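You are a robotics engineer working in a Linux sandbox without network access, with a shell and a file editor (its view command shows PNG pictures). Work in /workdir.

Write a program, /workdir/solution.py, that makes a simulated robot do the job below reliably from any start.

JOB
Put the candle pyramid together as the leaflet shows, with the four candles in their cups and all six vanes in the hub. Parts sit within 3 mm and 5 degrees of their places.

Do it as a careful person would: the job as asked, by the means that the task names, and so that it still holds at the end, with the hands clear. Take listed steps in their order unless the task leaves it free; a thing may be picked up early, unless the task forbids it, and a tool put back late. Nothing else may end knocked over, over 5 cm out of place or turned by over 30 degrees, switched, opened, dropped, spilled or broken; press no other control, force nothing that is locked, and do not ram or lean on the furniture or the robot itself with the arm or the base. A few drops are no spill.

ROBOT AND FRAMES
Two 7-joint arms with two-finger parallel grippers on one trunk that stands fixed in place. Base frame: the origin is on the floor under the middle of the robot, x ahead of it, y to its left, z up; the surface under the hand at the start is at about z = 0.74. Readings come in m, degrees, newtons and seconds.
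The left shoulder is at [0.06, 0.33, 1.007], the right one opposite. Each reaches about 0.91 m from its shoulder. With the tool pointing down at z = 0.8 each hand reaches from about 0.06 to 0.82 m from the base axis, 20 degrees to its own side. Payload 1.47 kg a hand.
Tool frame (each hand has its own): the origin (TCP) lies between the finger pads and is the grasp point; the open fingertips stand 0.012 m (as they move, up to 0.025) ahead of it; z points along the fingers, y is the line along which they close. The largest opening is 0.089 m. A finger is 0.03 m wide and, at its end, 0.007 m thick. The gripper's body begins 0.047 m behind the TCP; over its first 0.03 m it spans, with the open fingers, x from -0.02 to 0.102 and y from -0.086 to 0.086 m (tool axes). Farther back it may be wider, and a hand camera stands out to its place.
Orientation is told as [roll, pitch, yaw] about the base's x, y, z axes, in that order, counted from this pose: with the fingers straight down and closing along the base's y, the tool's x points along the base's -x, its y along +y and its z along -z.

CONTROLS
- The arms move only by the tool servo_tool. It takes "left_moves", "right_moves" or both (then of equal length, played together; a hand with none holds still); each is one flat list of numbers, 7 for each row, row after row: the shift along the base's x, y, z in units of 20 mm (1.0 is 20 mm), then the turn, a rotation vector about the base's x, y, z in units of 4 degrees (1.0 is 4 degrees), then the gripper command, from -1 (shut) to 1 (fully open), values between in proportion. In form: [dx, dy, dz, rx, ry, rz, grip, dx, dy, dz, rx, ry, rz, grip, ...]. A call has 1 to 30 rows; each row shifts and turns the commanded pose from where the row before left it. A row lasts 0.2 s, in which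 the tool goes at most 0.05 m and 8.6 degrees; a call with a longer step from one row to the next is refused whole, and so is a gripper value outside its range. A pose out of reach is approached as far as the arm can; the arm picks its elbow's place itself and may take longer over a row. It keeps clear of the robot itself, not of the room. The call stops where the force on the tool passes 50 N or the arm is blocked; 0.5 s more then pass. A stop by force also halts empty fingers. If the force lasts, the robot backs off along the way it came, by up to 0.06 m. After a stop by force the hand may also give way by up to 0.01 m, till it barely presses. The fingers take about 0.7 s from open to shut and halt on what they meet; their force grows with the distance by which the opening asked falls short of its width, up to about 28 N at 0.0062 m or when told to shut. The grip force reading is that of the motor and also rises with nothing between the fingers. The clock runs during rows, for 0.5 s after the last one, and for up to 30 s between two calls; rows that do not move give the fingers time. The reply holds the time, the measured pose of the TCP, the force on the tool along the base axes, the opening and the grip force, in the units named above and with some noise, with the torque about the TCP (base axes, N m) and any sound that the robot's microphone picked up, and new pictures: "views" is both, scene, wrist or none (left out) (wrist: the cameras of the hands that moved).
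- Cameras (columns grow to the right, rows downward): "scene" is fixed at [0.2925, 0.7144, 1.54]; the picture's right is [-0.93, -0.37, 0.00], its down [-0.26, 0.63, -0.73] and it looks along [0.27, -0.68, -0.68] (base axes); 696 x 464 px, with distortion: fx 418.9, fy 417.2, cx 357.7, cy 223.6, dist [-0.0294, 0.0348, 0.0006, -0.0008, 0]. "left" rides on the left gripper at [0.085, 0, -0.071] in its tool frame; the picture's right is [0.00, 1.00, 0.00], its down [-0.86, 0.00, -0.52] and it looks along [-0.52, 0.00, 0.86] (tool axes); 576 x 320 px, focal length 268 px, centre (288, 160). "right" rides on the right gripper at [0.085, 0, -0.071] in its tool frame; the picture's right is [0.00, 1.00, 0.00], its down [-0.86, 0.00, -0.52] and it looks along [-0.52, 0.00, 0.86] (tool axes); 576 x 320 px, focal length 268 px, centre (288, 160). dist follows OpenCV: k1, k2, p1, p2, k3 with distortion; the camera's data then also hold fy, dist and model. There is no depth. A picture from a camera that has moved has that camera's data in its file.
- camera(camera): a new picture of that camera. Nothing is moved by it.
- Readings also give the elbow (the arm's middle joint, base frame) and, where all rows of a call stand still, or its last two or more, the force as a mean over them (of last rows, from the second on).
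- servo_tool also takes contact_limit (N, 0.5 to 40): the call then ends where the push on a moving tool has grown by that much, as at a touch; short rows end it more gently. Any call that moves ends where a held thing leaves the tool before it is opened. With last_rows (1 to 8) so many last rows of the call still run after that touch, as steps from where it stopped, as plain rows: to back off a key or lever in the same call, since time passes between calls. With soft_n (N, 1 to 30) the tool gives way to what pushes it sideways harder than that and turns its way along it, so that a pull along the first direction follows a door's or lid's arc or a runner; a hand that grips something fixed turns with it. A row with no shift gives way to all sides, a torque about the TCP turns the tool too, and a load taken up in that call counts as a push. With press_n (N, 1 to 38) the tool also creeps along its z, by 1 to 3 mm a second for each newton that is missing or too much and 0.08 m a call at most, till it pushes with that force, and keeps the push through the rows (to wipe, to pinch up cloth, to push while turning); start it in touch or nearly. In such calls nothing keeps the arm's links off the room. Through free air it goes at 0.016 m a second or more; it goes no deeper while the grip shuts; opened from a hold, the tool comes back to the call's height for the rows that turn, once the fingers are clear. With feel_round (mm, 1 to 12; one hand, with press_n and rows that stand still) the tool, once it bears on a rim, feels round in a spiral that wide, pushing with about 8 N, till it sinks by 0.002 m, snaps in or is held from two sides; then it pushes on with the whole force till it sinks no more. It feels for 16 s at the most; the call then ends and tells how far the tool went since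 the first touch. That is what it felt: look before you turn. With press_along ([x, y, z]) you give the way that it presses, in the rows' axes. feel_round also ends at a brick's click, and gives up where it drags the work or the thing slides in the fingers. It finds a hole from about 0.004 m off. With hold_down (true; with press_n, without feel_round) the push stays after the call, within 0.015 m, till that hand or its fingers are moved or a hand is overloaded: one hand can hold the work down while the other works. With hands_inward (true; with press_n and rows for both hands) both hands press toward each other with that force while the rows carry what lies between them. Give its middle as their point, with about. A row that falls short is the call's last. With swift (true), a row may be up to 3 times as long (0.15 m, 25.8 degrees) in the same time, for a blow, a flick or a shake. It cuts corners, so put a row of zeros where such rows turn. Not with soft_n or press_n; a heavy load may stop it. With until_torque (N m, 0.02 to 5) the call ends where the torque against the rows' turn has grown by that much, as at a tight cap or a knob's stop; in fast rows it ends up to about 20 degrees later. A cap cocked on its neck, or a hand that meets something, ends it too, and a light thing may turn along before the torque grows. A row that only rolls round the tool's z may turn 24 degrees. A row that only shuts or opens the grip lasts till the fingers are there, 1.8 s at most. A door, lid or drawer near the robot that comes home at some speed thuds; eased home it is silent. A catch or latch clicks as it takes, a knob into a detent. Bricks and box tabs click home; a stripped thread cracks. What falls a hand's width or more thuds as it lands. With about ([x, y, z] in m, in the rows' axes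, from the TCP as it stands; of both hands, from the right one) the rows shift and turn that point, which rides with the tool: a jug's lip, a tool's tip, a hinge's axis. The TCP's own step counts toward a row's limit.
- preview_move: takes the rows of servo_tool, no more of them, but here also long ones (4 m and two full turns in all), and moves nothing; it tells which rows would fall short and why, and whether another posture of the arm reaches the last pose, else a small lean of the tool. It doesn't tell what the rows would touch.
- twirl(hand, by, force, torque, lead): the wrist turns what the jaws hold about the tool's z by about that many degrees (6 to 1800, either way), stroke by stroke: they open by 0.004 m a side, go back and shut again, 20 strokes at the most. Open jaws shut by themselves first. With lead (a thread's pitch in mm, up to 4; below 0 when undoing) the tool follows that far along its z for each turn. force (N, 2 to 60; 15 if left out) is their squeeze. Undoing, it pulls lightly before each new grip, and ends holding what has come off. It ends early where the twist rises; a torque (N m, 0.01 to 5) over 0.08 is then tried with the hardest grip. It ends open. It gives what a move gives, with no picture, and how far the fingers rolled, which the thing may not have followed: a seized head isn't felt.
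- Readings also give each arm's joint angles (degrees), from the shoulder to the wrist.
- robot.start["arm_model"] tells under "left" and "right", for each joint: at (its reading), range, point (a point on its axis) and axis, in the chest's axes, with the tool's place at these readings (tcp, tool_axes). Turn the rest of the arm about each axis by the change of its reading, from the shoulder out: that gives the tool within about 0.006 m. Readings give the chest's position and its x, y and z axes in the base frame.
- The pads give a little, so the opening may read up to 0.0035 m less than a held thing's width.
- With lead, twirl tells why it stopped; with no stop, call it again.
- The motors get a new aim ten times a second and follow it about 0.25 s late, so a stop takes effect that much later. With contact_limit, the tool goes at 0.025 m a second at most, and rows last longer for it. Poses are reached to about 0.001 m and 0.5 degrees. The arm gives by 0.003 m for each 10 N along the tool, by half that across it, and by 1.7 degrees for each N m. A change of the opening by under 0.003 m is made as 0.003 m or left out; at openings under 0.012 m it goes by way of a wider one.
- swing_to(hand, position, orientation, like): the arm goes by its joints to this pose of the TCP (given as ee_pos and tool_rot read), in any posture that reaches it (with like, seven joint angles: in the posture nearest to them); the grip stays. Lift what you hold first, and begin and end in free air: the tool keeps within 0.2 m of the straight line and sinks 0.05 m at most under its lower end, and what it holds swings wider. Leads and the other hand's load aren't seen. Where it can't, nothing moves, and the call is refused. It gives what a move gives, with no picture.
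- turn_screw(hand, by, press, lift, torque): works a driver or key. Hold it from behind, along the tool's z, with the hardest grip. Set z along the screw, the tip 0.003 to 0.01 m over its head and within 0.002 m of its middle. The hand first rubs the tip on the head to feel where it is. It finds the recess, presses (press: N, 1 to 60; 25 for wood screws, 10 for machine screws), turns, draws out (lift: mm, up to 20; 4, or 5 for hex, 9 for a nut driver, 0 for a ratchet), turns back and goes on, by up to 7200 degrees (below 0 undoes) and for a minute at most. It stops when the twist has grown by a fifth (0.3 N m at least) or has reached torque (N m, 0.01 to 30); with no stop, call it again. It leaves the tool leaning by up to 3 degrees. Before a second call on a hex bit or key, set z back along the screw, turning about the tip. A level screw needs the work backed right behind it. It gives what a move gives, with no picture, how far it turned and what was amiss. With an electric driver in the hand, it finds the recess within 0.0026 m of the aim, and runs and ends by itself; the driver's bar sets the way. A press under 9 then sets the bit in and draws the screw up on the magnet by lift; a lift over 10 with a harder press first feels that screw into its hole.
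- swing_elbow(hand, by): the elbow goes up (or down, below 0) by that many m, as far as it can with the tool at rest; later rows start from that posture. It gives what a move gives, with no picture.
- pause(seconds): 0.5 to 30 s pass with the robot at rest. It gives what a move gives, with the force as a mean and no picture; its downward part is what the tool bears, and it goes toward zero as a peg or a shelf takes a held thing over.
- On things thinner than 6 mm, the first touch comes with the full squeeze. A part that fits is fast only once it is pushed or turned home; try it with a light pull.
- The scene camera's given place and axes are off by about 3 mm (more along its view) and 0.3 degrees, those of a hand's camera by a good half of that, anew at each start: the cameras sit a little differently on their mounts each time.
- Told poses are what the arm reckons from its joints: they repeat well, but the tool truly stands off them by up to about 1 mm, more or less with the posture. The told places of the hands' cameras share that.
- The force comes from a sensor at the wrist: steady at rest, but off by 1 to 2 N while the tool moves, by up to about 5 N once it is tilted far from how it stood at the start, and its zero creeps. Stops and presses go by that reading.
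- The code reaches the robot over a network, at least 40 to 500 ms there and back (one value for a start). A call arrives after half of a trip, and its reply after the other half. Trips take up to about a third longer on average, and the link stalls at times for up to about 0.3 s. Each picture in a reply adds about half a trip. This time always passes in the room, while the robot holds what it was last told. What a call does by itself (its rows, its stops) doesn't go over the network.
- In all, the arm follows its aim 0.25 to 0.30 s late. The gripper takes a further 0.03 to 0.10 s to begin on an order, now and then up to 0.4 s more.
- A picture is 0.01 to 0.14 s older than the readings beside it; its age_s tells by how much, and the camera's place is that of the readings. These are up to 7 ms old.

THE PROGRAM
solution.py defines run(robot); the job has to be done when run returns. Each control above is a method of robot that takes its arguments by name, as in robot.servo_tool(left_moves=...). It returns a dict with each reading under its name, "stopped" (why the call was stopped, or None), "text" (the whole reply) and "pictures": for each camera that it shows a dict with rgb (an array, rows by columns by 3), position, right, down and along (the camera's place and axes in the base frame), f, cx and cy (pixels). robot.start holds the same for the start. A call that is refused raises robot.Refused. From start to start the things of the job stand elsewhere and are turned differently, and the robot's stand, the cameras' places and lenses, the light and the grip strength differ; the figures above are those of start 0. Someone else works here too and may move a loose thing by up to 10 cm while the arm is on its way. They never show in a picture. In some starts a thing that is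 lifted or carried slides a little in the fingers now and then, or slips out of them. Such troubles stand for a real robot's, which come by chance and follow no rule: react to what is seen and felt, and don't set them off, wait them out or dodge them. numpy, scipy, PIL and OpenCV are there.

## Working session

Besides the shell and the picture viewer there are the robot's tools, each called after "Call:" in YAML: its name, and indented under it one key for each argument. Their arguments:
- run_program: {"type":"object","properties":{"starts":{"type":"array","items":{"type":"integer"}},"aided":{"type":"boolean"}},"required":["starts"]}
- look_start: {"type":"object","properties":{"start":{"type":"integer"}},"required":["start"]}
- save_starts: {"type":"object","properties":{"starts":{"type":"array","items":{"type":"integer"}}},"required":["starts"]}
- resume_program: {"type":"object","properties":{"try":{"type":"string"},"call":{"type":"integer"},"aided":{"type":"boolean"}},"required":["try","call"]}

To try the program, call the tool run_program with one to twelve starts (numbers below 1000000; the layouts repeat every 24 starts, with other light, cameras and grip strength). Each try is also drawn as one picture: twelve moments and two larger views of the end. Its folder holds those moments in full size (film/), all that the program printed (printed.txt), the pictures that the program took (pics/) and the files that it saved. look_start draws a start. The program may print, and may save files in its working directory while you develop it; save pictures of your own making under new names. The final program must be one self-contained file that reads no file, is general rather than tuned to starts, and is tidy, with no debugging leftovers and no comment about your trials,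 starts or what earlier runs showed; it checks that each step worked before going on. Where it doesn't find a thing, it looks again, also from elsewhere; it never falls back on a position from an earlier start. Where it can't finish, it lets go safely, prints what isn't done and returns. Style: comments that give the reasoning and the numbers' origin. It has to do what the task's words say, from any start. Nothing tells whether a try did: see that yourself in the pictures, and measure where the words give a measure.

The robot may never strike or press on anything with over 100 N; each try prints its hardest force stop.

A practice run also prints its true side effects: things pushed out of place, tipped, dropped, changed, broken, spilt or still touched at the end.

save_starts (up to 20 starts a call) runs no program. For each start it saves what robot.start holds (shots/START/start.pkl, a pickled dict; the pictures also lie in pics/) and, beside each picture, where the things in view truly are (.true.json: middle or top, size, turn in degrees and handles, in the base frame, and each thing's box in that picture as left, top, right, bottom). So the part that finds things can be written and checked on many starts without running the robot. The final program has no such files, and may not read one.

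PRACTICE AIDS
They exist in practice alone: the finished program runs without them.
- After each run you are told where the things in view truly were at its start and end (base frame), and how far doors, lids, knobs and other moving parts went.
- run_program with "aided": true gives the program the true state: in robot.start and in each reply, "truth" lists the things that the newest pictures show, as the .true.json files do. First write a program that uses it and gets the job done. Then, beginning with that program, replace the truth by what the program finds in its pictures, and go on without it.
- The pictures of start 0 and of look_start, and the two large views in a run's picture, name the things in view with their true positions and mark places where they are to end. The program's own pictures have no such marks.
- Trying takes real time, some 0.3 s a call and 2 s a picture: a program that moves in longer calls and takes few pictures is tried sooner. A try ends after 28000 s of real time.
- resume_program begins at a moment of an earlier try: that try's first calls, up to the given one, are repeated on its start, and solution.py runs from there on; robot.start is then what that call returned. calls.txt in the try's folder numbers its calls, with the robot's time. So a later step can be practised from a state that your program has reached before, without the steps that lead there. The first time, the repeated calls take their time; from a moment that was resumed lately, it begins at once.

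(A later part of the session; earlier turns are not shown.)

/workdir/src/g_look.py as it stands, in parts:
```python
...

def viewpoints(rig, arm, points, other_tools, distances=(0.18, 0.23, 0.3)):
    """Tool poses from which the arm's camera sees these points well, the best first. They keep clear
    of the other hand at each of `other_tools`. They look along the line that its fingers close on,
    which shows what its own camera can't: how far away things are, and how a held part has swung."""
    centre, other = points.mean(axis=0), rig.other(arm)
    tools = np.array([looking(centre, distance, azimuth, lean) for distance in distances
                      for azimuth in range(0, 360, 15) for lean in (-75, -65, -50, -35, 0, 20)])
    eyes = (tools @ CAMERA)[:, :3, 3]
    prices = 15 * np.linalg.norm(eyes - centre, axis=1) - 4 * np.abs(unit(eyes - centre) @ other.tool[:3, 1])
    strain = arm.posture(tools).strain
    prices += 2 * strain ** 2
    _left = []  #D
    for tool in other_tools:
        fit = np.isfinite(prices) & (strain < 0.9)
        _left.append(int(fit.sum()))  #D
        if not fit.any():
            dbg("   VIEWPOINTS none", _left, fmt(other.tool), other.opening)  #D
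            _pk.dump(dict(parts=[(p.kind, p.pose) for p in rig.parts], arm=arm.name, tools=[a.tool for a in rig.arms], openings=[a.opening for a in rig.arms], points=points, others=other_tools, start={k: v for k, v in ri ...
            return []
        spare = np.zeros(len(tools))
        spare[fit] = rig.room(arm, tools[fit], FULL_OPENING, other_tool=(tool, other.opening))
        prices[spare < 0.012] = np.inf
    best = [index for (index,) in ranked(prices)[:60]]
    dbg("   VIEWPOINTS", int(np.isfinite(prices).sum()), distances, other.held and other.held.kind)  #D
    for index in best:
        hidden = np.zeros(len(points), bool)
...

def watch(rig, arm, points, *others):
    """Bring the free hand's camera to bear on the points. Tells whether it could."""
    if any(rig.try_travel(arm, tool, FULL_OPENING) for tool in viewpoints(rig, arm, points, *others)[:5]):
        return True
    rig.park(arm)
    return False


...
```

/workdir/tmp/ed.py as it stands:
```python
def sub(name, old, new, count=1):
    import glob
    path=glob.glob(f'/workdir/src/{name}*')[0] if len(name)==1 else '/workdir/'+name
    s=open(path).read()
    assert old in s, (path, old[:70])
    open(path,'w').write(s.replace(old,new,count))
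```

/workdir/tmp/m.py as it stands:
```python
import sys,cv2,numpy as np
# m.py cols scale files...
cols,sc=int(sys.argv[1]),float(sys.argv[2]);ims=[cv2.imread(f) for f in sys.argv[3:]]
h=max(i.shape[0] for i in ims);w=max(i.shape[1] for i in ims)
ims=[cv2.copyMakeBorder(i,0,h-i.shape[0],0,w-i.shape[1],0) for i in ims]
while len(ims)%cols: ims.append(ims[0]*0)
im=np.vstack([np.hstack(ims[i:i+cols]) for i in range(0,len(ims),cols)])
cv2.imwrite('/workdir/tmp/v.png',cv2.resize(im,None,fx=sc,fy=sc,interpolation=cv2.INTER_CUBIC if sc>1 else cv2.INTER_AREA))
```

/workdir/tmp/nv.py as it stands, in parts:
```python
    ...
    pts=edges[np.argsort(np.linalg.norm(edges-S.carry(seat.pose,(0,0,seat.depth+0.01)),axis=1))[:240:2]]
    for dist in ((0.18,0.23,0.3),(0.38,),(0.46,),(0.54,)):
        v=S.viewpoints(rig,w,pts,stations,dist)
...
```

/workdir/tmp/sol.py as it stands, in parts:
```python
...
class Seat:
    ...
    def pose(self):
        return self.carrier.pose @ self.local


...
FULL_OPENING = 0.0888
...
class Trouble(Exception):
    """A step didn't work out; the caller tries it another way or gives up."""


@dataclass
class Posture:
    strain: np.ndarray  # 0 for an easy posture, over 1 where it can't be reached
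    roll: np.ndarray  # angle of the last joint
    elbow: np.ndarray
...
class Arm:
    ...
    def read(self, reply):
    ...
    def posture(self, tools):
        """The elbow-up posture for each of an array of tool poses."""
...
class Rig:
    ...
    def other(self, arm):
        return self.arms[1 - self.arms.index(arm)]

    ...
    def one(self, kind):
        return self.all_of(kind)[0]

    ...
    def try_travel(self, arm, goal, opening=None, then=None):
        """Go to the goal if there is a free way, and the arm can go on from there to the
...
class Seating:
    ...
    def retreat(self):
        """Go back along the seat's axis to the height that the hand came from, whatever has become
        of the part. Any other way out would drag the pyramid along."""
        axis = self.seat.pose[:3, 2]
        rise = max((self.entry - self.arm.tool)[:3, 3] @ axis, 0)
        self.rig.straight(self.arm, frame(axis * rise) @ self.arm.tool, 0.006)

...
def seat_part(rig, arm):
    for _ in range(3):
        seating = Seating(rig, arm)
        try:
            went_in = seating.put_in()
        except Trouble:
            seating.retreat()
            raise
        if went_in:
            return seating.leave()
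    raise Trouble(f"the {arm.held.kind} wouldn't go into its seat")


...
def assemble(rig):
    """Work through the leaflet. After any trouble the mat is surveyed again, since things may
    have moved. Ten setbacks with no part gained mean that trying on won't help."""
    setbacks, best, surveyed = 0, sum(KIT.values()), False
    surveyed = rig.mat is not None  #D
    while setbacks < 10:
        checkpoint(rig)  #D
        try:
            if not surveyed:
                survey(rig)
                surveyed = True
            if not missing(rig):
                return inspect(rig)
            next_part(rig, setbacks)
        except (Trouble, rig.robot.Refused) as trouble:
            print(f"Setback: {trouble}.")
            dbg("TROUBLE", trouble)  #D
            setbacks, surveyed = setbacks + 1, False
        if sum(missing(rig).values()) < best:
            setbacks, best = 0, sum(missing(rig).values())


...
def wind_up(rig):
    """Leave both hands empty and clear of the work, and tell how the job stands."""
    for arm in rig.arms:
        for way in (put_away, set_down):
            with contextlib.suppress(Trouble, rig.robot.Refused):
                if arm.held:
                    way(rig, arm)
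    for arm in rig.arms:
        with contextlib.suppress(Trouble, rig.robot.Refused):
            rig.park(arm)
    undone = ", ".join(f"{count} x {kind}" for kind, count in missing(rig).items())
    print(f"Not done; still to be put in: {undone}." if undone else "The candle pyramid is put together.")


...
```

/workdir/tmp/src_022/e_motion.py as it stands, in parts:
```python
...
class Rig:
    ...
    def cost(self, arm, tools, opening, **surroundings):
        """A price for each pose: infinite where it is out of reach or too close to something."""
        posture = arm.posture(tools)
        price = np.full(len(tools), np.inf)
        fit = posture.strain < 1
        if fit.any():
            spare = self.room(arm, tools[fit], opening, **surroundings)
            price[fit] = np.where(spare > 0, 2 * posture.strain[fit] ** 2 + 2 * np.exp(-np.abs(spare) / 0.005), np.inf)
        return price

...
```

View /workdir/tmp/v.png

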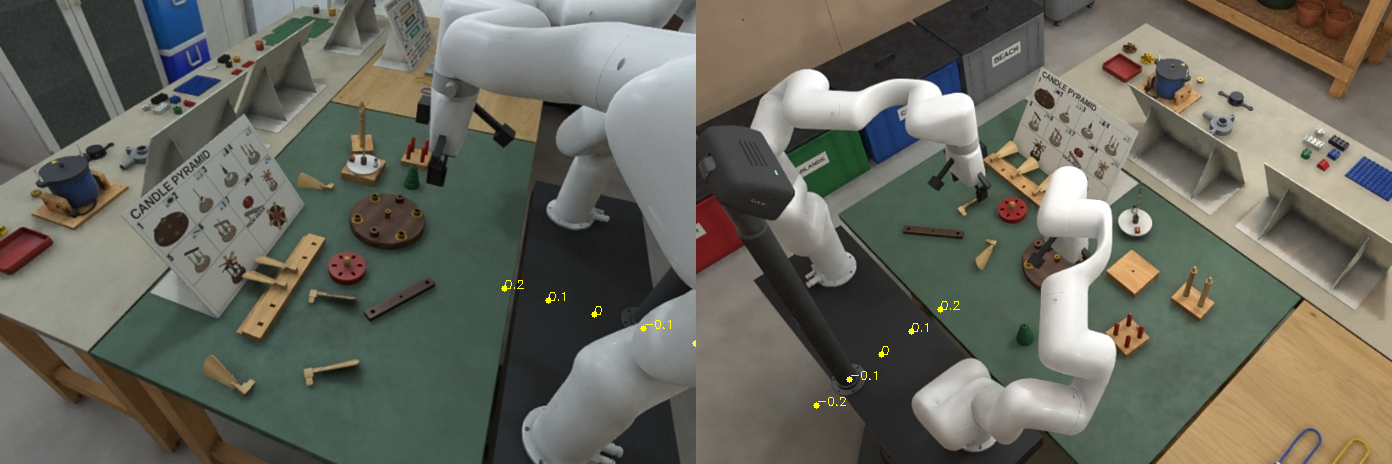

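```bash
cd /workdir && python3 - <<'E'
import sys,re; sys.path.insert(0,'tmp')
from ed import sub
s=open('src/g_look.py').read()
s=''.join(l for l in s.splitlines(True) if 'noview.pkl' not in l); open('src/g_look.py','w').write(s)
sub('g','def viewpoints(rig, arm, points, other_tools, distances=(0.18, 0.23, 0.3)):','def viewpoints(rig, arm, points, other_tools, distances):')
sub('g','''    strain = arm.posture(tools).strain
    prices += 2 * strain ** 2
''','''    posture = arm.posture(tools)
    # The wrist keeps ahead of the robot's mast, which stands at x = -0.1 m.
    prices += np.where((posture.strain < 0.9) & (posture.wrist[:, 0] > 0.03), 2 * posture.strain ** 2, np.inf)
''')
sub('g','''        fit = np.isfinite(prices) & (strain < 0.9)
''','''        fit = np.isfinite(prices)
''')
sub('g','''def watch(rig, arm, points, *others):
    """Bring the free hand's camera to bear on the points. Tells whether it could."""
    if any(rig.try_travel(arm, tool, FULL_OPENING) for tool in viewpoints(rig, arm, points, *others)[:5]):
        return True
''','''def watch(rig, arm, points, other_tools, near=(0.18, 0.23, 0.3)):
    """Bring the free hand's camera to bear on the points, from farther off
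    where the other arm leaves no room nearby. Tells whether it could."""
    for distances in (near, (0.35, 0.4, 0.46)):
        if any(rig.try_travel(arm, tool, FULL_OPENING) for tool in viewpoints(rig, arm, points, other_tools, distances)[:5]):
            return True
''')
sub('e','''    """A step didn't work out; the caller tries it another way or gives up."""

''','''    """A step didn't work out; the caller tries it another way or gives up."""


# A search or a fit that is left with nothing to go by ends in one of the latter two; a fresh look cures that as well.
MISHAPS = (Trouble, ValueError, IndexError)

''')
sub('h','''        except Trouble:
            seating.retreat()''','''        except MISHAPS:
            seating.retreat()''')
sub('h','except (Trouble, rig.robot.Refused) as trouble:','except (*MISHAPS, rig.robot.Refused) as trouble:')
sub('h','contextlib.suppress(Trouble, rig.robot.Refused)','contextlib.suppress(*MISHAPS, rig.robot.Refused)',2)
E
grep -n "Trouble)" src/*.py | grep -v raise; grep -n "MISHAPS\|suppress\|except" src/*.py; sed -i 's/for dist in ((0.18,0.23,0.3),(0.38,),(0.46,),(0.54,)):/for dist in ((0.18,0.23,0.3),(0.35,0.4,0.46)):/' tmp/nv.py; python3 build.py; python3 tmp/nv.py
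cat > dev/far.py <<'E'
_vp=viewpoints;_mode=[None]
def viewpoints(rig,arm,points,other_tools,distances):
    if _mode[0] is None:
        _mode[0]='far' if rig.one('base').pose[0,3]<0.56 else 'none'; print('MODE',_mode[0])
    if rig.other(arm).held and (distances[0]<0.3 or _mode[0]=='none'): return []
    return _vp(rig,arm,points,other_tools,distances)
E
python3 build.py dev/far.py
```

```text
src/e_motion.py:22:MISHAPS = (Trouble, ValueError, IndexError)
src/f_plan.py:77:    past the axis they go, except for a part that lies on the mat: there they stop short of it."""
src/h_work.py:340:        except MISHAPS:
src/h_work.py:432:        except (*MISHAPS, rig.robot.Refused) as trouble:
src/h_work.py:450:            with contextlib.suppress(*MISHAPS, rig.robot.Refused):
src/h_work.py:454:        with contextlib.suppress(*MISHAPS, rig.robot.Refused):
src/h_work.py:462:    with contextlib.suppress(Trouble, robot.Refused):  # the planned ways may still work from where the arms are
   VIEWPOINTS none [133, 2, 1, 1, 1, 0] [528.0, -95.4, 1071.4, 77.8, 115.5, -31.7] 0.0315
   VIEWPOINTS 10 (0.35, 0.4, 0.46) tree
   best eye [0.09 0.33 0.09] closing [0.93 0.38 0.01]
   VIEWPOINTS none [119, 1, 1, 1, 0] [544.5, -71.6, 1038.1, 116.8, 121.1, -15.2] 0.0242
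   VIEWPOINTS 32 (0.35, 0.4, 0.46) bar
   best eye [-0.37  0.1   0.1 ] closing [1.   0.04 0.01]
```

Call:
run_program:
  starts: [8040,8041,8042]
  aided: true

```text
start 8040: the program ran to its end; ended at 1111 s after 716 calls; force stops 0; side effects: pyramid pillar0 on the floor; picture: runs/059_start8040/film.png
truly, at the start (base frame, m): pyramid base middle [0.532, -0.1, 0.764], turned -97.0 degrees; turntable middle [0.677, -0.291, 0.854], turned -89.0 degrees; wooden fir tree middle [0.518, -0.291, 0.777], turned 148.0 degrees; pillar middle [0.725, -0.403, 0.825], turned -65.0 degrees; pillar middle [0.746, -0.448, 0.825], turned -65.0 degrees; bridge bar middle [0.418, 0.136, 0.747], turned 54.0 degrees; candle middle [0.517, -0.399, 0.781], turned -89.0 degrees; candle middle [0.563, -0.398, 0.781], turned -89.0 degrees; candle middle [0.518, -0.445, 0.781], turned -89.0 degrees; candle middle [0.564, -0.444, 0.781], turned -89.0 degrees; vane hub middle [0.567, 0.102, 0.765], turned -98.0 degrees; vane middle [0.676, 0.446, 0.753], turned -10.0 degrees; vane middle [0.561, 0.2, 0.753], turned -171.0 degrees; vane middle [0.723, 0.221, 0.763], turned 0.0 degrees; vane middle [0.723, 0.169, 0.763], turned 0.0 degrees; vane middle [0.488, 0.361, 0.753], turned -148.0 degrees
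truly, at the end (base frame, m): pyramid base middle [0.538, -0.083, 0.764], turned -98.0 degrees; turntable middle [0.537, -0.083, 0.872], turned -72.0 degrees; wooden fir tree middle [0.537, -0.083, 0.855], turned 30.0 degrees; pillar middle [0.697, -0.021, 0.749], turned 41.0 degrees; bridge bar middle [0.321, 0.079, 0.747], turned -120.0 degrees; candle middle [0.517, -0.399, 0.781], turned -89.0 degrees; candle middle [0.563, -0.398, 0.781], turned -89.0 degrees; candle middle [0.518, -0.445, 0.781], turned -89.0 degrees; candle middle [0.564, -0.444, 0.781], turned -89.0 degrees; vane hub middle [0.567, 0.102, 0.765], turned -98.0 degrees; vane middle [0.676, 0.446, 0.753], turned -10.0 degrees; vane middle [0.561, 0.2, 0.753], turned -171.0 degrees; vane middle [0.723, 0.221, 0.763], turned 0.0 degrees; vane middle [0.723, 0.169, 0.763], turned 0.0 degrees; vane middle [0.488, 0.361, 0.753], turned -148.0 degrees; vane middle [0.321, 0.24, 0.753], turned 119.0 degrees
MODE far
Setback: the base isn't where it was.
Setback: the base isn't where it was.
Setback: the base isn't where it was.
Setback: the base isn't where it was.
Setback: the base isn't where it was.
Setback: the base isn't where it was.
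Setback: the bar has slipped out of the right hand.
Setback: the base isn't where it was.
Setback: a pillar has left its seat.
Setback: the pillar hasn't stayed in its seat.
Not done; still to be put in: 1 x pillar, 1 x bar, 4 x candle, 1 x hub, 6 x vane.

start 8041: the program ran to its end; ended at 1312 s after 799 calls; force stops 0; side effects: none; picture: runs/059_start8041/film.png
truly, at the start (base frame, m): pyramid base middle [0.547, -0.118, 0.764], turned -88.0 degrees; turntable middle [0.82, -0.184, 0.848], turned 140.0 degrees; wooden fir tree middle [0.315, -0.231, 0.777], turned -101.0 degrees; pillar middle [0.731, -0.456, 0.825], turned -87.0 degrees; pillar middle [0.733, -0.506, 0.825], turned -87.0 degrees; bridge bar middle [0.354, 0.234, 0.747], turned -50.0 degrees; candle middle [0.497, -0.4, 0.781], turned -97.0 degrees; candle middle [0.542, -0.405, 0.781], turned -97.0 degrees; candle middle [0.491, -0.446, 0.781], turned -97.0 degrees; candle middle [0.537, -0.451, 0.781], turned -97.0 degrees; vane hub middle [0.587, 0.126, 0.765], turned -96.0 degrees; vane middle [0.723, 0.325, 0.763], turned 0.0 degrees; vane middle [0.518, 0.234, 0.753], turned -6.0 degrees; vane middle [0.723, 0.221, 0.763], turned 0.0 degrees; vane middle [0.415, 0.059, 0.754], turned -158.0 degrees; vane middle [0.723, 0.117, 0.763], turned 0.0 degrees
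truly, at the end (base frame, m): pyramid base middle [0.547, -0.118, 0.764], turned -88.0 degrees; turntable middle [0.547, -0.118, 0.872], turned 131.0 degrees; wooden fir tree middle [0.548, -0.118, 0.855], turned -66.0 degrees; pillar middle [0.55, -0.196, 0.844], turned 50.0 degrees; pillar middle [0.544, -0.04, 0.844], turned -134.0 degrees; bridge bar middle [0.547, -0.118, 0.914], turned -88.0 degrees; candle middle [0.48, -0.07, 0.799], turned -43.0 degrees; candle middle [0.615, -0.167, 0.799], turned 163.0 degrees; candle middle [0.61, -0.064, 0.799], turned 148.0 degrees; candle middle [0.484, -0.172, 0.799], turned 52.0 degrees; vane hub middle [0.547, -0.117, 0.966], turned -117.0 degrees; vane middle [0.468, -0.122, 0.965], turned -177.0 degrees; vane middle [0.584, -0.047, 0.965], turned 63.0 degrees; vane middle [0.511, -0.188, 0.966], turned -117.0 degrees; vane middle [0.504, -0.051, 0.965], turned 123.0 degrees; vane middle [0.591, -0.184, 0.966], turned -57.0 degrees
MODE far
Setback: the hub has slipped out of the right hand.
Setback: the vane has slipped out of the left hand.
Setback: the vane has slipped out of the left hand.
The candle pyramid is put together.

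start 8042: the program ran to its end; ended at 1741 s after 1045 calls; force stops 0; side effects: none; picture: runs/059_start8042/film.png
truly, at the start (base frame, m): pyramid base middle [0.579, -0.061, 0.764], turned -83.0 degrees; turntable middle [0.829, -0.186, 0.848], turned 117.0 degrees; wooden fir tree middle [0.814, -0.367, 0.777], turned -143.0 degrees; pillar middle [0.678, -0.394, 0.825], turned -77.0 degrees; pillar middle [0.69, -0.443, 0.825], turned -77.0 degrees; bridge bar middle [0.423, 0.233, 0.747], turned -1.0 degrees; candle middle [0.438, -0.3, 0.781], turned -123.0 degrees; candle middle [0.477, -0.325, 0.781], turned -123.0 degrees; candle middle [0.413, -0.338, 0.781], turned -123.0 degrees; candle middle [0.451, -0.363, 0.781], turned -123.0 degrees; vane hub middle [0.496, 0.142, 0.765], turned -93.0 degrees; vane middle [0.838, 0.486, 0.753], turned 2.0 degrees; vane middle [0.709, 0.346, 0.763], turned 0.0 degrees; vane middle [0.709, 0.294, 0.763], turned 0.0 degrees; vane middle [0.709, 0.242, 0.763], turned 0.0 degrees; vane middle [0.394, 0.323, 0.753], turned 130.0 degrees
truly, at the end (base frame, m): pyramid base middle [0.578, -0.063, 0.764], turned -83.0 degrees; turntable middle [0.578, -0.061, 0.872], turned -139.0 degrees; wooden fir tree middle [0.579, -0.062, 0.855], turned -31.0 degrees; pillar middle [0.588, -0.139, 0.845], turned 108.0 degrees; pillar middle [0.595, -0.006, 0.847], turned -27.0 degrees; bridge bar middle [0.579, -0.061, 0.905], turned 97.0 degrees; candle middle [0.636, -0.004, 0.799], turned 150.0 degrees; candle middle [0.649, -0.106, 0.799], turned -130.0 degrees; candle middle [0.519, -0.123, 0.799], turned -31.0 degrees; vane hub middle [0.579, -0.059, 0.966], turned 7.0 degrees; vane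 middle [0.531, 0.004, 0.964], turned 127.0 degrees; vane middle [0.501, -0.069, 0.966], turned -173.0 degrees; vane middle [0.549, -0.132, 0.967], turned -113.0 degrees; vane middle [0.658, -0.049, 0.965], turned 7.0 degrees; vane middle [0.609, 0.014, 0.964], turned 67.0 degrees; vane middle [0.627, -0.122, 0.967], turned -53.0 degrees
MODE none
Setback: the right arm didn't get where it was sent (it fell short).
Setback: the turntable has slipped out of the right hand.
Setback: the pillar isn't in its place.
Setback: found no way to take up the pillar.
Setback: found no way to take up the pillar.
Setback: found no way to take up the pillar.
Setback: found no way to take up the pillar.
Setback: found no way to take up the pillar.
Setback: found no way to take up the pillar.
Setback: found no way to take up the pillar.
Setback: found no way to take up the pillar.
Setback: found no way to take up the pillar.
Not done; still to be put in: 1 x pillar.
```

```bash
cd /workdir && L=runs/059_start8040/log.txt; grep -n "CHECKPOINT\|ROCKS\|VIEWP\|TROUBLE\|Trouble\|trouble" $L | cut -c1-100 | sed 's/ cpu.*//' | head -70; echo; L=runs/059_start8042/log.txt; grep -n "CHECKPOINT\|ROCKS" $L | sed 's/ cpu.*//' | head -14
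```

```text
3:CHECKPOINT 1 seated 0 t 3.2
218:CHECKPOINT 2 seated 0 t 124.9
229:   VIEWPOINTS 64 (0.35, 0.4, 0.46) turntable
251:CHECKPOINT 3 seated 1 t 166.6
265:   VIEWPOINTS 30 (0.35, 0.4, 0.46) tree
293:CHECKPOINT 4 seated 2 t 236.2
306:   VIEWPOINTS 87 (0.35, 0.4, 0.46) pillar
339:   ROCKS 0.996 [289. 247.]
346:CHECKPOINT 5 seated 3 t 303.4
360:   VIEWPOINTS 71 (0.35, 0.4, 0.46) pillar
394:   ROCKS 0.999 [288. 247.]
401:CHECKPOINT 6 seated 4 t 373.1
414:   VIEWPOINTS 94 (0.35, 0.4, 0.46) bar
425:TROUBLE the base isn't where it was
426:CHECKPOINT 7 seated 4 t 416.8
487:   VIEWPOINTS 93 (0.35, 0.4, 0.46) bar
497:TROUBLE the base isn't where it was
498:CHECKPOINT 8 seated 4 t 475.2
565:CHECKPOINT 9 seated 4 t 535.9
578:   VIEWPOINTS 73 (0.35, 0.4, 0.46) bar
588:TROUBLE the base isn't where it was
589:CHECKPOINT 10 seated 4 t 583.0
641:   VIEWPOINTS 42 (0.35, 0.4, 0.46) bar
650:TROUBLE the base isn't where it was
651:CHECKPOINT 11 seated 4 t 640.5
695:CHECKPOINT 12 seated 4 t 693.1
706:   VIEWPOINTS 42 (0.35, 0.4, 0.46) bar
715:TROUBLE the base isn't where it was
716:CHECKPOINT 13 seated 4 t 720.5
755:   VIEWPOINTS 41 (0.35, 0.4, 0.46) bar
771:TROUBLE the base isn't where it was
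772:CHECKPOINT 14 seated 4 t 776.2
810:TROUBLE the bar has slipped out of the right hand
811:CHECKPOINT 15 seated 4 t 816.2
903:   VIEWPOINTS 41 (0.35, 0.4, 0.46) bar
912:TROUBLE the base isn't where it was
913:CHECKPOINT 16 seated 4 t 898.6
957:CHECKPOINT 17 seated 4 t 951.5
968:   VIEWPOINTS 41 (0.35, 0.4, 0.46) bar
977:TROUBLE a pillar has left its seat
978:CHECKPOINT 18 seated 3 t 979.2
1053:CHECKPOINT 19 seated 3 t 1041.0
1064:   VIEWPOINTS 61 (0.35, 0.4, 0.46) pillar
1096:   ROCKS 0.996 [288. 256.]
1103:   VIEWPOINTS 178 (0.18, 0.23, 0.3) None
1109:TROUBLE the pillar hasn't stayed in its seat

3:CHECKPOINT 1 seated 0 t 4.3
138:CHECKPOINT 2 seated 0 t 63.8
155:CHECKPOINT 3 seated 0 t 112.5
158:CHECKPOINT 4 seated 0 t 114.6
258:CHECKPOINT 5 seated 1 t 216.4
297:CHECKPOINT 6 seated 2 t 273.9
335:   ROCKS 0.548 [286. 251.]
351:   ROCKS 0.982 [286. 243.]
358:CHECKPOINT 7 seated 3 t 338.3
385:   ROCKS 1.000 [286. 250.]
398:CHECKPOINT 8 seated 4 t 389.1
445:CHECKPOINT 9 seated 5 t 439.6
477:CHECKPOINT 10 seated 6 t 487.9
539:CHECKPOINT 11 seated 7 t 552.5
```

```bash
cd /workdir && L=runs/059_start8040/log.txt; sed -n '382,425p;968,977p;1088,1109p' $L | cut -c1-150 | sed 's/^ *//'; echo; L=runs/059_start8042/log.txt; sed -n '378,444p' $L | cut -c1-150 | sed 's/^ *//'
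```

```text
upright [-0.3, 0.5, -0.7, 0.3, 0.2, 0.2] F [0.5 0.5 0.6]
rows right 4 err [-0.2, -0.4, -0.1, -0.3, 0.1, 0.0] F [0.4 0.6 0.6] w 17.5   t 364.0
fit 27 views [61, 62] offs [[0.7, 0.1, 0.3]]
pillar    sup 0.73 n 447 fill 0.79 d [0.0, -0.2, 0.3, 0.0, 0.1, 0.0] T [-1.1, 0.1, -0.7] tilt 0.3/1.0
base      sup 0.70 n 778 fill 0.69 d [0.1, -0.1, 0.2, -0.1, 0.0, 0.0] T [0.1, 0.1, -0.3] tilt 0.1/0.0
upright [-0.4, 0.4, -0.6, -0.2, 0.2, 0.4] F [0.4 0.6 0.6]
rows right 4 err [0.0, 0.2, 0.1, 0.4, 0.1, 0.0] F [0.8 0.3 0.7] w 17.5   t 366.1
fit 28 views [63, 64] offs [[0.6, -0.0, 0.3]]
pillar    sup 0.73 n 447 fill 0.78 d [0.1, 0.3, -0.1, 0.0, 0.0, 0.1] T [-1.3, -0.3, -0.8] tilt 0.4/1.0
base      sup 0.72 n 771 fill 0.69 d [-0.1, -0.1, 0.2, 0.0, 0.0, 0.0] T [0.0, 0.2, -0.3] tilt 0.0/0.0
upright [-0.1, 0.2, -0.7, -0.1, -0.3, 0.2] F [0.8 0.3 0.7]
rows right 3 err [0.6, 0.3, 0.0, -0.1, 0.1, -0.1] F [0.3 0.8 0.3] w 35.5   t 368.2
ROCKS 0.999 [288. 247.]
rows right 3 err [-0.6, -0.3, 0.0, 0.1, -0.1, 0.1] F [0.4 0.7 0.3] w 35.5   t 370.2
rows right 11 err [0.3, 0.6, -0.4, -0.1, 0.0, 0.0] F [0.3 0.5 0.2] w 35.5   t 373.1
fit 29 views [68, 69] offs [[2.5, 4.9, -0.9]]
pillar    sup 0.46 n 585 fill 0.53 d [0.0, -0.2, 2.2, -0.1, 0.1, 0.0] T [-4.7, -14.5, 1.3] tilt 0.1/0.0
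base      sup 0.42 n 824 fill 0.55 d [-1.9, -1.0, -1.5, 0.1, -0.2, -1.7] T [-6.8, -14.7, -2.0] tilt 0.2/0.0
SEATED pillar [0.0, -0.2, 2.2, -0.1, 0.1, 0.0] 0.4590741
CHECKPOINT 6 seated 4 t 373.1 cpu 60 rss 206
rows right 30 err [-0.7, 0.1, 0.1, -0.1, -0.1, 0.3] F [-0.2  0.4  0.3] w 35.5   t 381.3
rows right 8 err [-0.5, -0.2, 0.5, 0.3, -0.1, -0.3] F [0.  0.7 0.1] w 35.5   t 383.8
rows left 9 err [-0.7, 0.0, -0.5, 0.1, -0.3, -0.1] F [-0.1  0.3  0.1] w 45.1   t 386.7
take bar left price 1.5 grip [-46.4, 0.0, 30.3, 0.0, 165.0, 0.0] w 24  
fit 30 views [70] offs []
bar       sup 0.93 n 286 fill 0.96 d [0.4, -0.5, 0.5, -0.1, 0.1, -0.1] T [-0.8, -0.2, 0.3] tilt 0.1/0.0
rows left 6 err [-0.3, 0.1, 0.9, 0.1, 0.3, 0.2] F [0.1 0.1 0.2] w 45.1   t 390.4
rows left 12 err [0.6, 0.0, 0.0, 0.0, -0.1, 0.0] F [0.2 0.2 0.1] w 45.1   t 393.5
rows left 3 err [0.1, 0.1, -0.2, 0.0, 0.1, 0.0] F [0.  0.2 0.1] w 24.0   t 395.2
rows left 9 err [-0.2, 0.2, 0.4, 0.0, 0.0, 0.0] F [ 0.   0.  -0.3] w 24.0   t 397.7
weight bar 0.50 False
rows left 16 err [0.1, -0.4, -0.5, 0.0, -0.3, 0.0] F [ 0.1  0.2 -0.2] w 24.0   t 403.7
VIEWPOINTS 94 (0.35, 0.4, 0.46) bar
rows right 30 err [-0.5, -1.3, -0.7, -0.2, 0.2, -0.2] F [0.6 1.  0.2] w 88.3 ELB [-90.  39. -14.]  t 411.1
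rows right 5 err [-0.2, -0.1, 0.1, -0.1, -0.2, 0.3] F [0.3 0.9 0.7] w 88.3 ELB [-92.  36. -15.]  t 412.9
rows right 1 err [-0.1, 0.1, 0.2, 0.2, 0.0, 0.1] F [0.6 0.8 0.7] w 88.3   t 414.5
fit 31 views [71, 72] offs [[1.4, -1.4, -0.8]]
bar       sup 0.84 n 616 fill 0.90 d [0.3, 0.3, -0.3, -0.2, 0.0, 0.4] T [-0.2, 0.9, 0.4] tilt 0.6/0.0
base      sup 0.25 n 804 fill 0.45 d [-1.4, -1.1, -1.4, 0.0, 0.0, 0.2] T [-7.6, -13.2, -1.9] tilt 0.0/0.0
turntable sup 0.23 n 304 fill 0.72 d [0.2, 0.0, -0.6, -0.4, 0.9, 0.0] T [-6.4, -11.1, -1.6] tilt 1.1/0.0
pillar    sup 0.19 n 286 fill 0.45 d [0.0, 0.1, -1.3, -0.2, -0.1, 0.0] 
pillar    sup 0.35 n 431 fill 0.26 d [0.1, 0.3, -1.2, -0.4, -0.4, 0.0] T [-4.7, -13.3, -1.9] tilt 0.5/0.0
rows left 4 err [0.0, 0.0, -0.1, -0.1, 0.0, 0.0] F [ 0.2  0.3 -0.3] w 24.0   t 416.8
TROUBLE the base isn't where it was
VIEWPOINTS 41 (0.35, 0.4, 0.46) bar
rows left 16 err [-1.1, 0.2, -0.1, 0.1, 0.2, 0.1] F [0.6 0.1 0.8] w 88.8   t 976.9
fit 134 views [146, 147] offs [[0.6, 0.4, 0.3]]
bar       sup 0.85 n 614 fill 0.66 d [0.1, -0.1, -0.4, 0.2, -0.1, -0.1] T [-0.1, 0.2, 0.6] tilt 0.4/0.0
base      sup 0.40 n 826 fill 0.48 d [0.7, -0.5, 0.1, 0.0, -0.1, 0.2] T [-0.8, -0.1, -0.4] tilt 0.1/0.0
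turntable sup 0.74 n 307 fill 0.85 d [-0.1, 0.2, 0.5, 0.6, 0.4, 0.0] T [-0.0, 1.1, 1.1] tilt 0.8/0.0
pillar    sup 0.22 n 308 fill 0.21 d [0.2, 0.1, -0.2, -0.3, 0.6, 0.0] 
pillar    sup 0.12 n 440 fill 0.01 d [-0.2, -0.1, -0.3, 0.5, -0.3, 0.0] 
rows right 4 err [0.0, 0.0, 0.0, 0.0, 0.0, 0.0] F [ 0.  -0.2  0. ] w 24.0   t 979.2
TROUBLE a pillar has left its seat
base      sup 0.46 n 934 fill 0.51 d [-0.3, -0.3, 0.4, -0.1, -0.1, 0.0] T [-0.8, -0.3, -0.1] tilt 0.1/0.0
upright [-0.5, -0.6, -2.2, -0.2, 0.2, 0.0] F [ 0.2 -0.4  0.8]
rows right 4 err [0.5, 0.3, 0.1, 0.0, -0.2, 0.0] F [ 0.  -0.4  0.7] w 18.0   t 1086.0
fit 151 views [166, 167] offs [[0.5, 0.4, 0.6]]
pillar    sup 0.67 n 451 fill 0.71 d [-0.1, -0.4, 0.2, 0.0, 0.1, 0.0] T [-0.4, -0.7, -1.2] tilt 0.2/1.0
base      sup 0.46 n 936 fill 0.52 d [-0.1, 0.0, 0.2, 0.0, 0.0, 0.0] T [-0.9, -0.2, -0.3] tilt 0.0/0.0
upright [-0.5, -0.7, -2.2, 0.0, -0.2, -0.1] F [ 0.  -0.4  0.7]
rows right 3 err [0.0, 0.1, -0.1, 0.0, 0.0, 0.0] F [ 0.  -0.5  0.8] w 35.5   t 1088.2
ROCKS 0.996 [288. 256.]
rows right 3 err [0.0, 0.0, 0.1, 0.0, 0.0, 0.0] F [ 0.1 -0.6  0.8] w 35.5   t 1090.1
rows right 11 err [0.3, -0.6, 0.1, 0.0, 0.0, -0.1] F [-0.1 -0.1  0.6] w 35.5   t 1093.0
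fit 152 views [171, 172] offs [[0.3, 0.0, -0.0]]
pillar    sup 0.28 n 562 fill 0.12 d [-0.1, -0.3, 0.5, 0.0, -0.1, 0.0] 
base      sup 0.43 n1006 fill 0.56 d [0.1, 0.4, 0.8, 0.0, -0.1, 0.0] T [-0.6, 0.1, 0.3] tilt 0.1/0.0
SEATED pillar [-0.1, -0.3, 0.5, 0.0, -0.1, 0.0] 0.2782785
VIEWPOINTS 178 (0.18, 0.23, 0.3) None
rows right 22 err [0.2, 0.2, -0.1, 0.1, -0.1, 0.1] F [ 0.  -0.4  0.7] w 88.8   t 1099.2
fit 153 views [173, 174] offs [[-0.5, 0.4, 0.5]]
pillar    sup 0.27 n 566 fill 0.13 d [-0.1, -0.2, 0.8, 0.0, -0.5, 0.0] 
base      sup 0.40 n1114 fill 0.55 d [0.9, -0.1, 0.2, -0.1, -0.1, -0.3] T [0.2, -0.3, -0.3] tilt 0.1/0.0
SEATED pillar [-0.1, -0.2, 0.8, 0.0, -0.5, 0.0] 0.26953337
TROUBLE the pillar hasn't stayed in its seat

lowered: [0.3, 0.1, 1.6, -0.1, -0.2, -0.2] F [-0.6  0.1  0.7]
rows right 2 err [0.2, -0.3, 0.0, 0.0, 0.0, -0.1] F [-0.4  0.5 -0.1] w 17.9   t 377.9
fit 47 views [56] offs []
pillar    sup 0.72 n 292 fill 0.67 d [0.0, 0.2, -0.5, 0.0, 0.0, 0.1] T [-1.7, 1.4, 2.8] tilt 0.2/2.0
base      sup 0.82 n 526 fill 0.59 d [0.2, 0.1, 1.5, 0.0, 0.0, 0.0] T [0.1, -0.2, 1.0] tilt 0.0/0.0
measured [0.1, 0.1, 2.5, 0.0, -0.2, -0.2] F [-0.4  0.5 -0.1]
rows right 3 err [-0.1, 0.1, -0.2, 0.0, 0.0, 0.1] F [-0.5  0.4  0.1] w 35.5   t 380.2
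ROCKS 1.000 [286. 250.]
rows right 3 err [0.0, 0.0, 0.0, 0.0, 0.0, 0.0] F [-0.5  0.5  0. ] w 35.5   t 382.7
rows right 11 err [-0.2, -0.5, 1.0, 0.0, 0.0, 0.0] F [-0.2  0.3 -0.3] w 35.5   t 385.7
fit 48 views [60] offs []
pillar    sup 0.32 n 294 fill 0.94 d [0.3, 0.8, 2.0, -1.8, 0.7, 0.0] T [-11.4, 4.9, -3.8] tilt 2.1/12.0
base      sup 0.80 n 607 fill 0.61 d [0.3, 2.7, 1.5, 0.1, 0.0, 0.9] T [0.4, -0.3, 1.0] tilt 0.1/0.0
SEATED pillar [0.3, 0.8, 2.0, -1.8, 0.7, 0.0] 0.3249112
VIEWPOINTS 167 (0.18, 0.23, 0.3) None
rows right 8 err [0.3, 0.7, -0.2, -0.3, -0.1, 0.1] F [-0.5 -0.2 -0.3] w 89.0   t 389.1
fit 49 views [61] offs []
pillar    sup 0.41 n 277 fill 0.94 d [0.3, 0.3, 0.6, -2.2, 0.4, 0.0] T [-12.0, 5.2, -5.6] tilt 2.3/12.0
base      sup 0.74 n 444 fill 0.67 d [0.1, 0.3, 1.2, 0.0, 0.1, 0.0] T [0.1, -0.2, 0.7] tilt 0.1/0.0
SEATED pillar [0.3, 0.3, 0.6, -2.2, 0.4, 0.0] 0.4122693
CHECKPOINT 8 seated 4 t 389.1 cpu 41 rss 195
rows right 27 err [-1.6, 1.4, 0.1, 0.1, 0.0, -0.2] F [-0.7  0.5 -0.2] w 45.1   t 396.3
take bar right price 1.5 grip [40.0, 0.0, 27.3, 0.0, 180.0, 0.0] w 24  
fit 50 views [62] offs []
bar       sup 0.87 n 183 fill 0.97 d [0.7, -0.8, 0.1, 0.0, 0.0, 0.0] T [1.3, -1.1, 0.4] tilt 0.0/0.0
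rows right 6 err [0.6, 0.0, 0.3, 0.0, 0.0, 0.3] F [-0.9  0.5 -0.2] w 45.1   t 400.3
rows right 12 err [-0.4, -0.3, 0.3, 0.0, 0.0, 0.0] F [-0.3  0.4 -0.3] w 45.1   t 403.5
rows right 3 err [0.0, 0.0, -0.3, 0.1, 0.0, 0.0] F [-0.6  0.3 -0.4] w 24.0   t 405.1
rows right 9 err [-0.3, 0.2, -0.4, 0.0, 0.0, 0.0] F [-0.8  0.4 -1. ] w 24.0   t 407.7
weight bar 0.90 False
rows right 22 err [-0.1, 0.6, 0.4, -0.1, 0.3, 0.0] F [-0.9  0.3 -0.7] w 24.0   t 415.3
fit 51 views [63] offs []
bar       sup 0.79 n 184 fill 0.98 d [-0.1, 0.0, -0.6, -0.1, -1.4, 0.4] T [0.9, -0.0, 2.6] tilt 1.2/2.0
base      sup 0.71 n 395 fill 0.57 d [-0.4, -0.9, 1.0, 0.0, 0.0, 0.1] T [1.0, -0.5, 0.5] tilt 0.0/0.0
pillar    sup 0.00 n   0 fill 0.67 d [0.0, 0.0, 0.0, 0.0, 0.0, 0.0] T [1.0, -0.7, 0.8] tilt 0.0/0.0
pillar    sup 0.00 n   0 fill 0.67 d [0.0, 0.0, 0.0, 0.0, 0.0, 0.0] T [-14.0, 2.8, -6.2] tilt 0.0/12.0
turntable sup 0.96 n  37 fill 0.88 d [0.0, 0.0, 0.3, 0.1, -0.1, 0.0] T [0.7, -0.3, 1.8] tilt 0.1/0.0
rows right 7 err [0.2, -0.9, -0.1, -0.3, -0.2, -0.1] F [-0.7  0.  -0.5] w 24.0   t 418.1
fit 52 views [64] offs []
bar       sup 0.81 n 184 fill 0.98 d [0.2, 0.2, 0.2, -0.1, 0.0, 0.0] T [0.7, 0.1, 1.7] tilt 0.4/1.0
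base      sup 0.72 n 429 fill 0.53 d [0.3, 0.1, 0.8, 0.0, 0.0, 0.0] T [0.9, -0.2, 0.3] tilt 0.0/0.0
pillar    sup 0.00 n   0 fill 0.67 d [0.0, 0.0, 0.0, 0.0, 0.0, 0.0] T [0.8, -0.4, 0.7] tilt 0.0/0.0
pillar    sup 0.00 n   0 fill 0.67 d [0.0, 0.0, 0.0, 0.0, 0.0, 0.0] T [-14.1, 3.1, -6.4] tilt 0.0/12.0
turntable sup 0.98 n  45 fill 0.80 d [0.0, 0.0, 0.3, 0.1, -0.1, 0.0] T [0.5, -0.0, 1.7] tilt 0.2/0.0
rows right 30 err [0.2, 0.5, -0.4, 0.0, 0.0, 0.0] F [-0.4  0.3 -0.7] w 24.0   t 425.4
rows right 17 err [0.5, 0.4, -1.9, 0.2, 0.0, 0.0] F [-1.   0.3  3.1] w 24.0   t 429.6
lowered: [-0.5, 0.3, -1.4, 0.1, -0.2, 0.1] F [-1.   0.3  3.1]
rows right 2 err [0.0, 0.0, 0.8, 0.0, 0.0, 0.0] F [-0.9  0.3  3.1] w 24.0   t 430.8
rows right 2 err [-1.0, -0.3, 0.7, 0.1, 0.1, 0.0] F [-0.6  0.3  2.3] w 24.0   t 432.0
rows right 2 err [-0.1, -0.1, 0.7, 0.1, 0.0, 0.0] F [-0.6  0.2  0.5] w 24.0   t 433.2
rows right 2 err [0.0, -0.1, 0.1, 0.0, 0.1, 0.0] F [-0.6  0.  -0.7] w 24.0   t 434.4
fit 53 views [65] offs []
bar       sup 0.77 n 159 fill 0.91 d [0.8, 0.2, -0.4, 0.0, -0.4, 0.0] T [0.7, 0.2, 1.9] tilt 0.4/1.0
base      sup 0.77 n 415 fill 0.53 d [-0.2, -0.2, 1.1, 0.0, 0.0, 0.0] T [1.1, -0.4, 0.6] tilt 0.0/0.0
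pillar    sup 0.00 n   0 fill 0.67 d [0.0, 0.0, 0.0, 0.0, 0.0, 0.0] T [1.1, -0.6, 2.0] tilt 0.0/0.0
pillar    sup 0.00 n   0 fill 0.67 d [0.0, 0.0, 0.0, 0.0, 0.0, 0.0] T [-13.9, 2.9, -6.1] tilt 0.0/12.0
turntable sup 0.90 n 133 fill 0.95 d [-0.1, 0.0, 0.1, 0.1, 0.0, 0.0] T [0.9, -0.4, 1.8] tilt 0.1/0.0
measured [-0.5, -0.3, -0.5, -0.1, -0.3, 0.1] F [-0.6  0.  -0.7]
rows right 3 err [0.1, 0.1, -0.3, 0.0, 0.0, 0.0] F [-0.5  0.2 -0.3] w 41.9   t 436.6
rows right 11 err [0.2, -0.2, 0.2, -0.1, 0.0, 0.0] F [-0.4  0.  -0.4] w 41.9   t 439.6
fit 54 views [66] offs []
bar       sup 0.70 n 170 fill 0.90 d [-1.0, -0.4, -1.8, 0.0, 0.0, -0.2] T [0.1, -2.1, 8.3] tilt 0.1/7.0
base      sup 0.72 n 428 fill 0.52 d [0.2, 0.3, 0.8, 0.0, 0.1, -0.1] T [0.7, -0.3, 0.3] tilt 0.1/0.0
pillar    sup 0.94 n  16 fill 0.67 d [0.1, 0.1, -1.1, -0.5, 0.6, 0.0] T [0.9, -0.4, -0.5] tilt 0.8/2.0
pillar    sup 0.00 n   0 fill 0.67 d [0.0, 0.0, 0.0, 0.0, 0.0, 0.0] T [-14.3, 3.1, -6.5] tilt 0.1/12.0
turntable sup 0.74 n 144 fill 0.84 d [-0.2, 0.1, 0.7, 0.0, 0.1, 0.0] T [0.7, -2.1, 2.0] tilt 0.1/1.0
SEATED bar [-1.0, -0.4, -1.8, 0.0, 0.0, -0.2] 0.7027882
```

```bash
cd /workdir && awk '$2>365 && $2<374' runs/059_start8040/calls.txt | tr '\n' ';'; echo; awk '$2>377 && $2<386' runs/059_start8042/calls.txt | tr '\n' ';'; echo; awk '$2>1085 && $2<1094' runs/059_start8040/calls.txt | tr '\n' ';'
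cat > dev/r4.py <<'E'
import numpy as np
def tr(r,at):
    t=r.get('truth'); t=(t['things'] if isinstance(t,dict) else t) or []
    b=[x for x in t if x['name']=='pyramid base'][0]
    p=min([x for x in t if x['name']=='pillar'],key=lambda x:np.linalg.norm(np.array(x['centre'])-at))
    return b['centre'],p['centre'],p['tilt'],p['yaw'],p['foot_top_z']
def run(robot):
    at=robot.start['right_ee_pos']; last=tr(robot.start,at); print(at,robot.start['right_tool_rot'],last)
    for _ in range(40):
        r=robot.pause(seconds=0.5); now=tr(r,at)
        if now!=last: print(r['time'],now)
        last=now
E
cp dev/r4.py solution.py
```

```text
217 366.1 s servo_tool;218 366.3 s camera;219 366.4 s camera;220 368.2 s servo_tool;221 368.4 s camera;222 368.6 s camera;223 368.8 s camera;224 370.2 s servo_tool;225 373.1 s servo_tool;226 373.2 s camera;227 373.5 s camera;
221 377.9 s servo_tool;222 378.1 s camera;223 380.2 s servo_tool;224 380.4 s camera;225 380.8 s camera;226 381.2 s camera;227 382.7 s servo_tool;228 385.7 s servo_tool;
697 1086.0 s servo_tool;698 1086.2 s camera;699 1086.4 s camera;700 1088.2 s servo_tool;701 1088.3 s camera;702 1088.5 s camera;703 1088.7 s camera;704 1090.1 s servo_tool;705 1093.0 s servo_tool;706 1093.2 s camera;707 1093.4 s camera;
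```

Call:
resume_program:
  try: "059_start8040"
  call: 224
  aided: true

```text
start 8040: the program ran to its end; ended at 416 s after 40 calls; force stops 0; side effects: pyramid pillar0 on the floor; pyramid pillar1 is still touched; picture: runs/060_start8040/film.png
truly, at the start (base frame, m): pyramid base middle [0.532, -0.1, 0.764], turned -97.0 degrees; turntable middle [0.677, -0.291, 0.854], turned -89.0 degrees; wooden fir tree middle [0.518, -0.291, 0.777], turned 148.0 degrees; pillar middle [0.725, -0.403, 0.825], turned -65.0 degrees; pillar middle [0.746, -0.448, 0.825], turned -65.0 degrees; bridge bar middle [0.418, 0.136, 0.747], turned 54.0 degrees; candle middle [0.517, -0.399, 0.781], turned -89.0 degrees; candle middle [0.563, -0.398, 0.781], turned -89.0 degrees; candle middle [0.518, -0.445, 0.781], turned -89.0 degrees; candle middle [0.564, -0.444, 0.781], turned -89.0 degrees; vane hub middle [0.567, 0.102, 0.765], turned -98.0 degrees; vane middle [0.676, 0.446, 0.753], turned -10.0 degrees; vane middle [0.561, 0.2, 0.753], turned -171.0 degrees; vane middle [0.723, 0.221, 0.763], turned 0.0 degrees; vane middle [0.723, 0.169, 0.763], turned 0.0 degrees; vane middle [0.488, 0.361, 0.753], turned -148.0 degrees
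truly, at the end (base frame, m): pyramid base middle [0.538, -0.083, 0.764], turned -98.0 degrees; turntable middle [0.537, -0.083, 0.872], turned -72.0 degrees; wooden fir tree middle [0.537, -0.083, 0.855], turned 30.0 degrees; pillar middle [0.076, -0.687, 0.009], turned -120.0 degrees; pillar middle [0.547, -0.011, 0.845], turned -109.0 degrees; bridge bar middle [0.418, 0.136, 0.747], turned 54.0 degrees; candle middle [0.517, -0.399, 0.781], turned -89.0 degrees; candle middle [0.563, -0.398, 0.781], turned -89.0 degrees; candle middle [0.518, -0.445, 0.781], turned -89.0 degrees; candle middle [0.564, -0.444, 0.781], turned -89.0 degrees; vane hub middle [0.567, 0.102, 0.765], turned -98.0 degrees; vane middle [0.676, 0.446, 0.753], turned -10.0 degrees; vane middle [0.561, 0.2, 0.753], turned -171.0 degrees; vane middle [0.723, 0.221, 0.763], turned 0.0 degrees; vane middle [0.723, 0.169, 0.763], turned 0.0 degrees; vane middle [0.488, 0.361, 0.753], turned -148.0 degrees
[0.5395, -0.0205, 0.9107] [-0.4, -29.1, -22.1] ([0.538, -0.083, 0.764], [0.547, -0.011, 0.845], 4, -109.0, [0.765, 0.925])
```

```bash
cd /workdir && cat > dev/r4.py <<'E'
import numpy as np
def tr(r):
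    t=r.get('truth'); t=(t['things'] if isinstance(t,dict) else t) or []
    return [(x['name'][:7],x['centre'],x['tilt'],x['yaw']) for x in t if x['name'] in ('pyramid base','pillar')]
def run(robot):
    last=tr(robot.start); print(last)
    for _ in range(30):
        r=robot.pause(seconds=0.5); now=tr(r)
        if now!=last: print(r['time'],now)
        last=now
E
cp dev/r4.py solution.py; ls runs/059_start8040/pics/*.png | sort -V | sed -n 58,74p | xargs -n1 basename | tr '\n' ' '; python3 tmp/m.py 4 0.58 $(ls runs/059_start8040/pics/*.png | sort -V | grep -v scene | sed -n 64,71p); sed -n '326,346p' runs/059_start8040/log.txt | cut -c1-150 | sed 's/^ *//'
```

```text
236_right.png 237_left.png 242_right.png 243_left.png 245_right.png 246_left.png 248_right.png 249_left.png 251_right.png 252_left.png 255_right.png 256_right.png 257_right.png 260_right.png 261_left.png 270_left.png 286_left.png base      sup 0.70 n1056 fill 0.69 d [0.2, 0.0, 0.5, 0.0, 0.1, 0.0] T [-0.1, -0.4, -0.0] tilt 0.1/0.0
upright [-0.5, 0.3, -0.7, 0.0, 0.4, 0.0] F [0.2 0.6 0.4]
rows right 4 err [0.2, 0.3, -0.7, -0.1, 0.0, 0.0] F [1.5 0.9 0.4] w 18.0   t 294.2
fit 19 views [43, 44] offs [[-0.2, 1.2, 0.8]]
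pillar    sup 0.62 n 489 fill 0.84 d [1.1, -0.2, -0.7, 0.2, -1.2, -0.1] T [0.3, -0.8, -1.1] tilt 1.3/1.0
base      sup 0.70 n1057 fill 0.70 d [-0.1, 0.2, 0.4, 0.0, 0.1, 0.0] T [0.2, -0.3, -0.1] tilt 0.1/0.0
upright [0.4, 0.2, -0.1, -0.2, -1.2, 0.1] F [1.5 0.9 0.4]
rows right 4 err [0.2, 0.3, 0.4, 0.1, 0.0, 0.1] F [ 0.7 -0.6  0.6] w 18.0   t 296.4
fit 20 views [45, 46] offs [[-0.1, 1.1, 0.7]]
pillar    sup 0.63 n 489 fill 0.86 d [-0.2, 0.2, 0.0, 0.0, 0.0, 0.0] T [-0.2, -0.0, -0.3] tilt 0.1/0.0
base      sup 0.70 n1063 fill 0.68 d [-0.2, -0.2, 0.5, 0.0, 0.1, 0.0] T [0.0, -0.1, -0.0] tilt 0.1/0.0
upright [0.5, 0.3, -0.5, 0.0, 0.0, 0.0] F [ 0.7 -0.6  0.6]
rows right 3 err [0.0, -0.1, 0.0, -0.1, 0.0, 0.0] F [0.3 0.6 0.9] w 35.5   t 298.5
ROCKS 0.996 [289. 247.]
rows right 3 err [0.0, 0.0, 0.0, 0.0, 0.0, 0.0] F [0.3 0.5 0.7] w 35.5   t 300.4
rows right 11 err [0.1, 0.0, -0.5, 0.1, 0.0, 0.0] F [0.2 0.7 0.6] w 35.5   t 303.4
fit 21 views [50, 51] offs [[0.1, 1.1, 0.5]]
pillar    sup 0.72 n 542 fill 0.95 d [0.2, 0.1, -0.8, -0.1, -0.3, 0.0] T [-0.4, -0.7, -0.5] tilt 0.4/0.0
base      sup 0.69 n1074 fill 0.71 d [0.1, -0.1, 0.6, 0.1, 0.1, 0.0] T [-0.1, -0.2, 0.1] tilt 0.1/0.0
SEATED pillar [0.2, 0.1, -0.8, -0.1, -0.3, 0.0] 0.72190845
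CHECKPOINT 5 seated 3 t 303.4 cpu 56 rss 206
```

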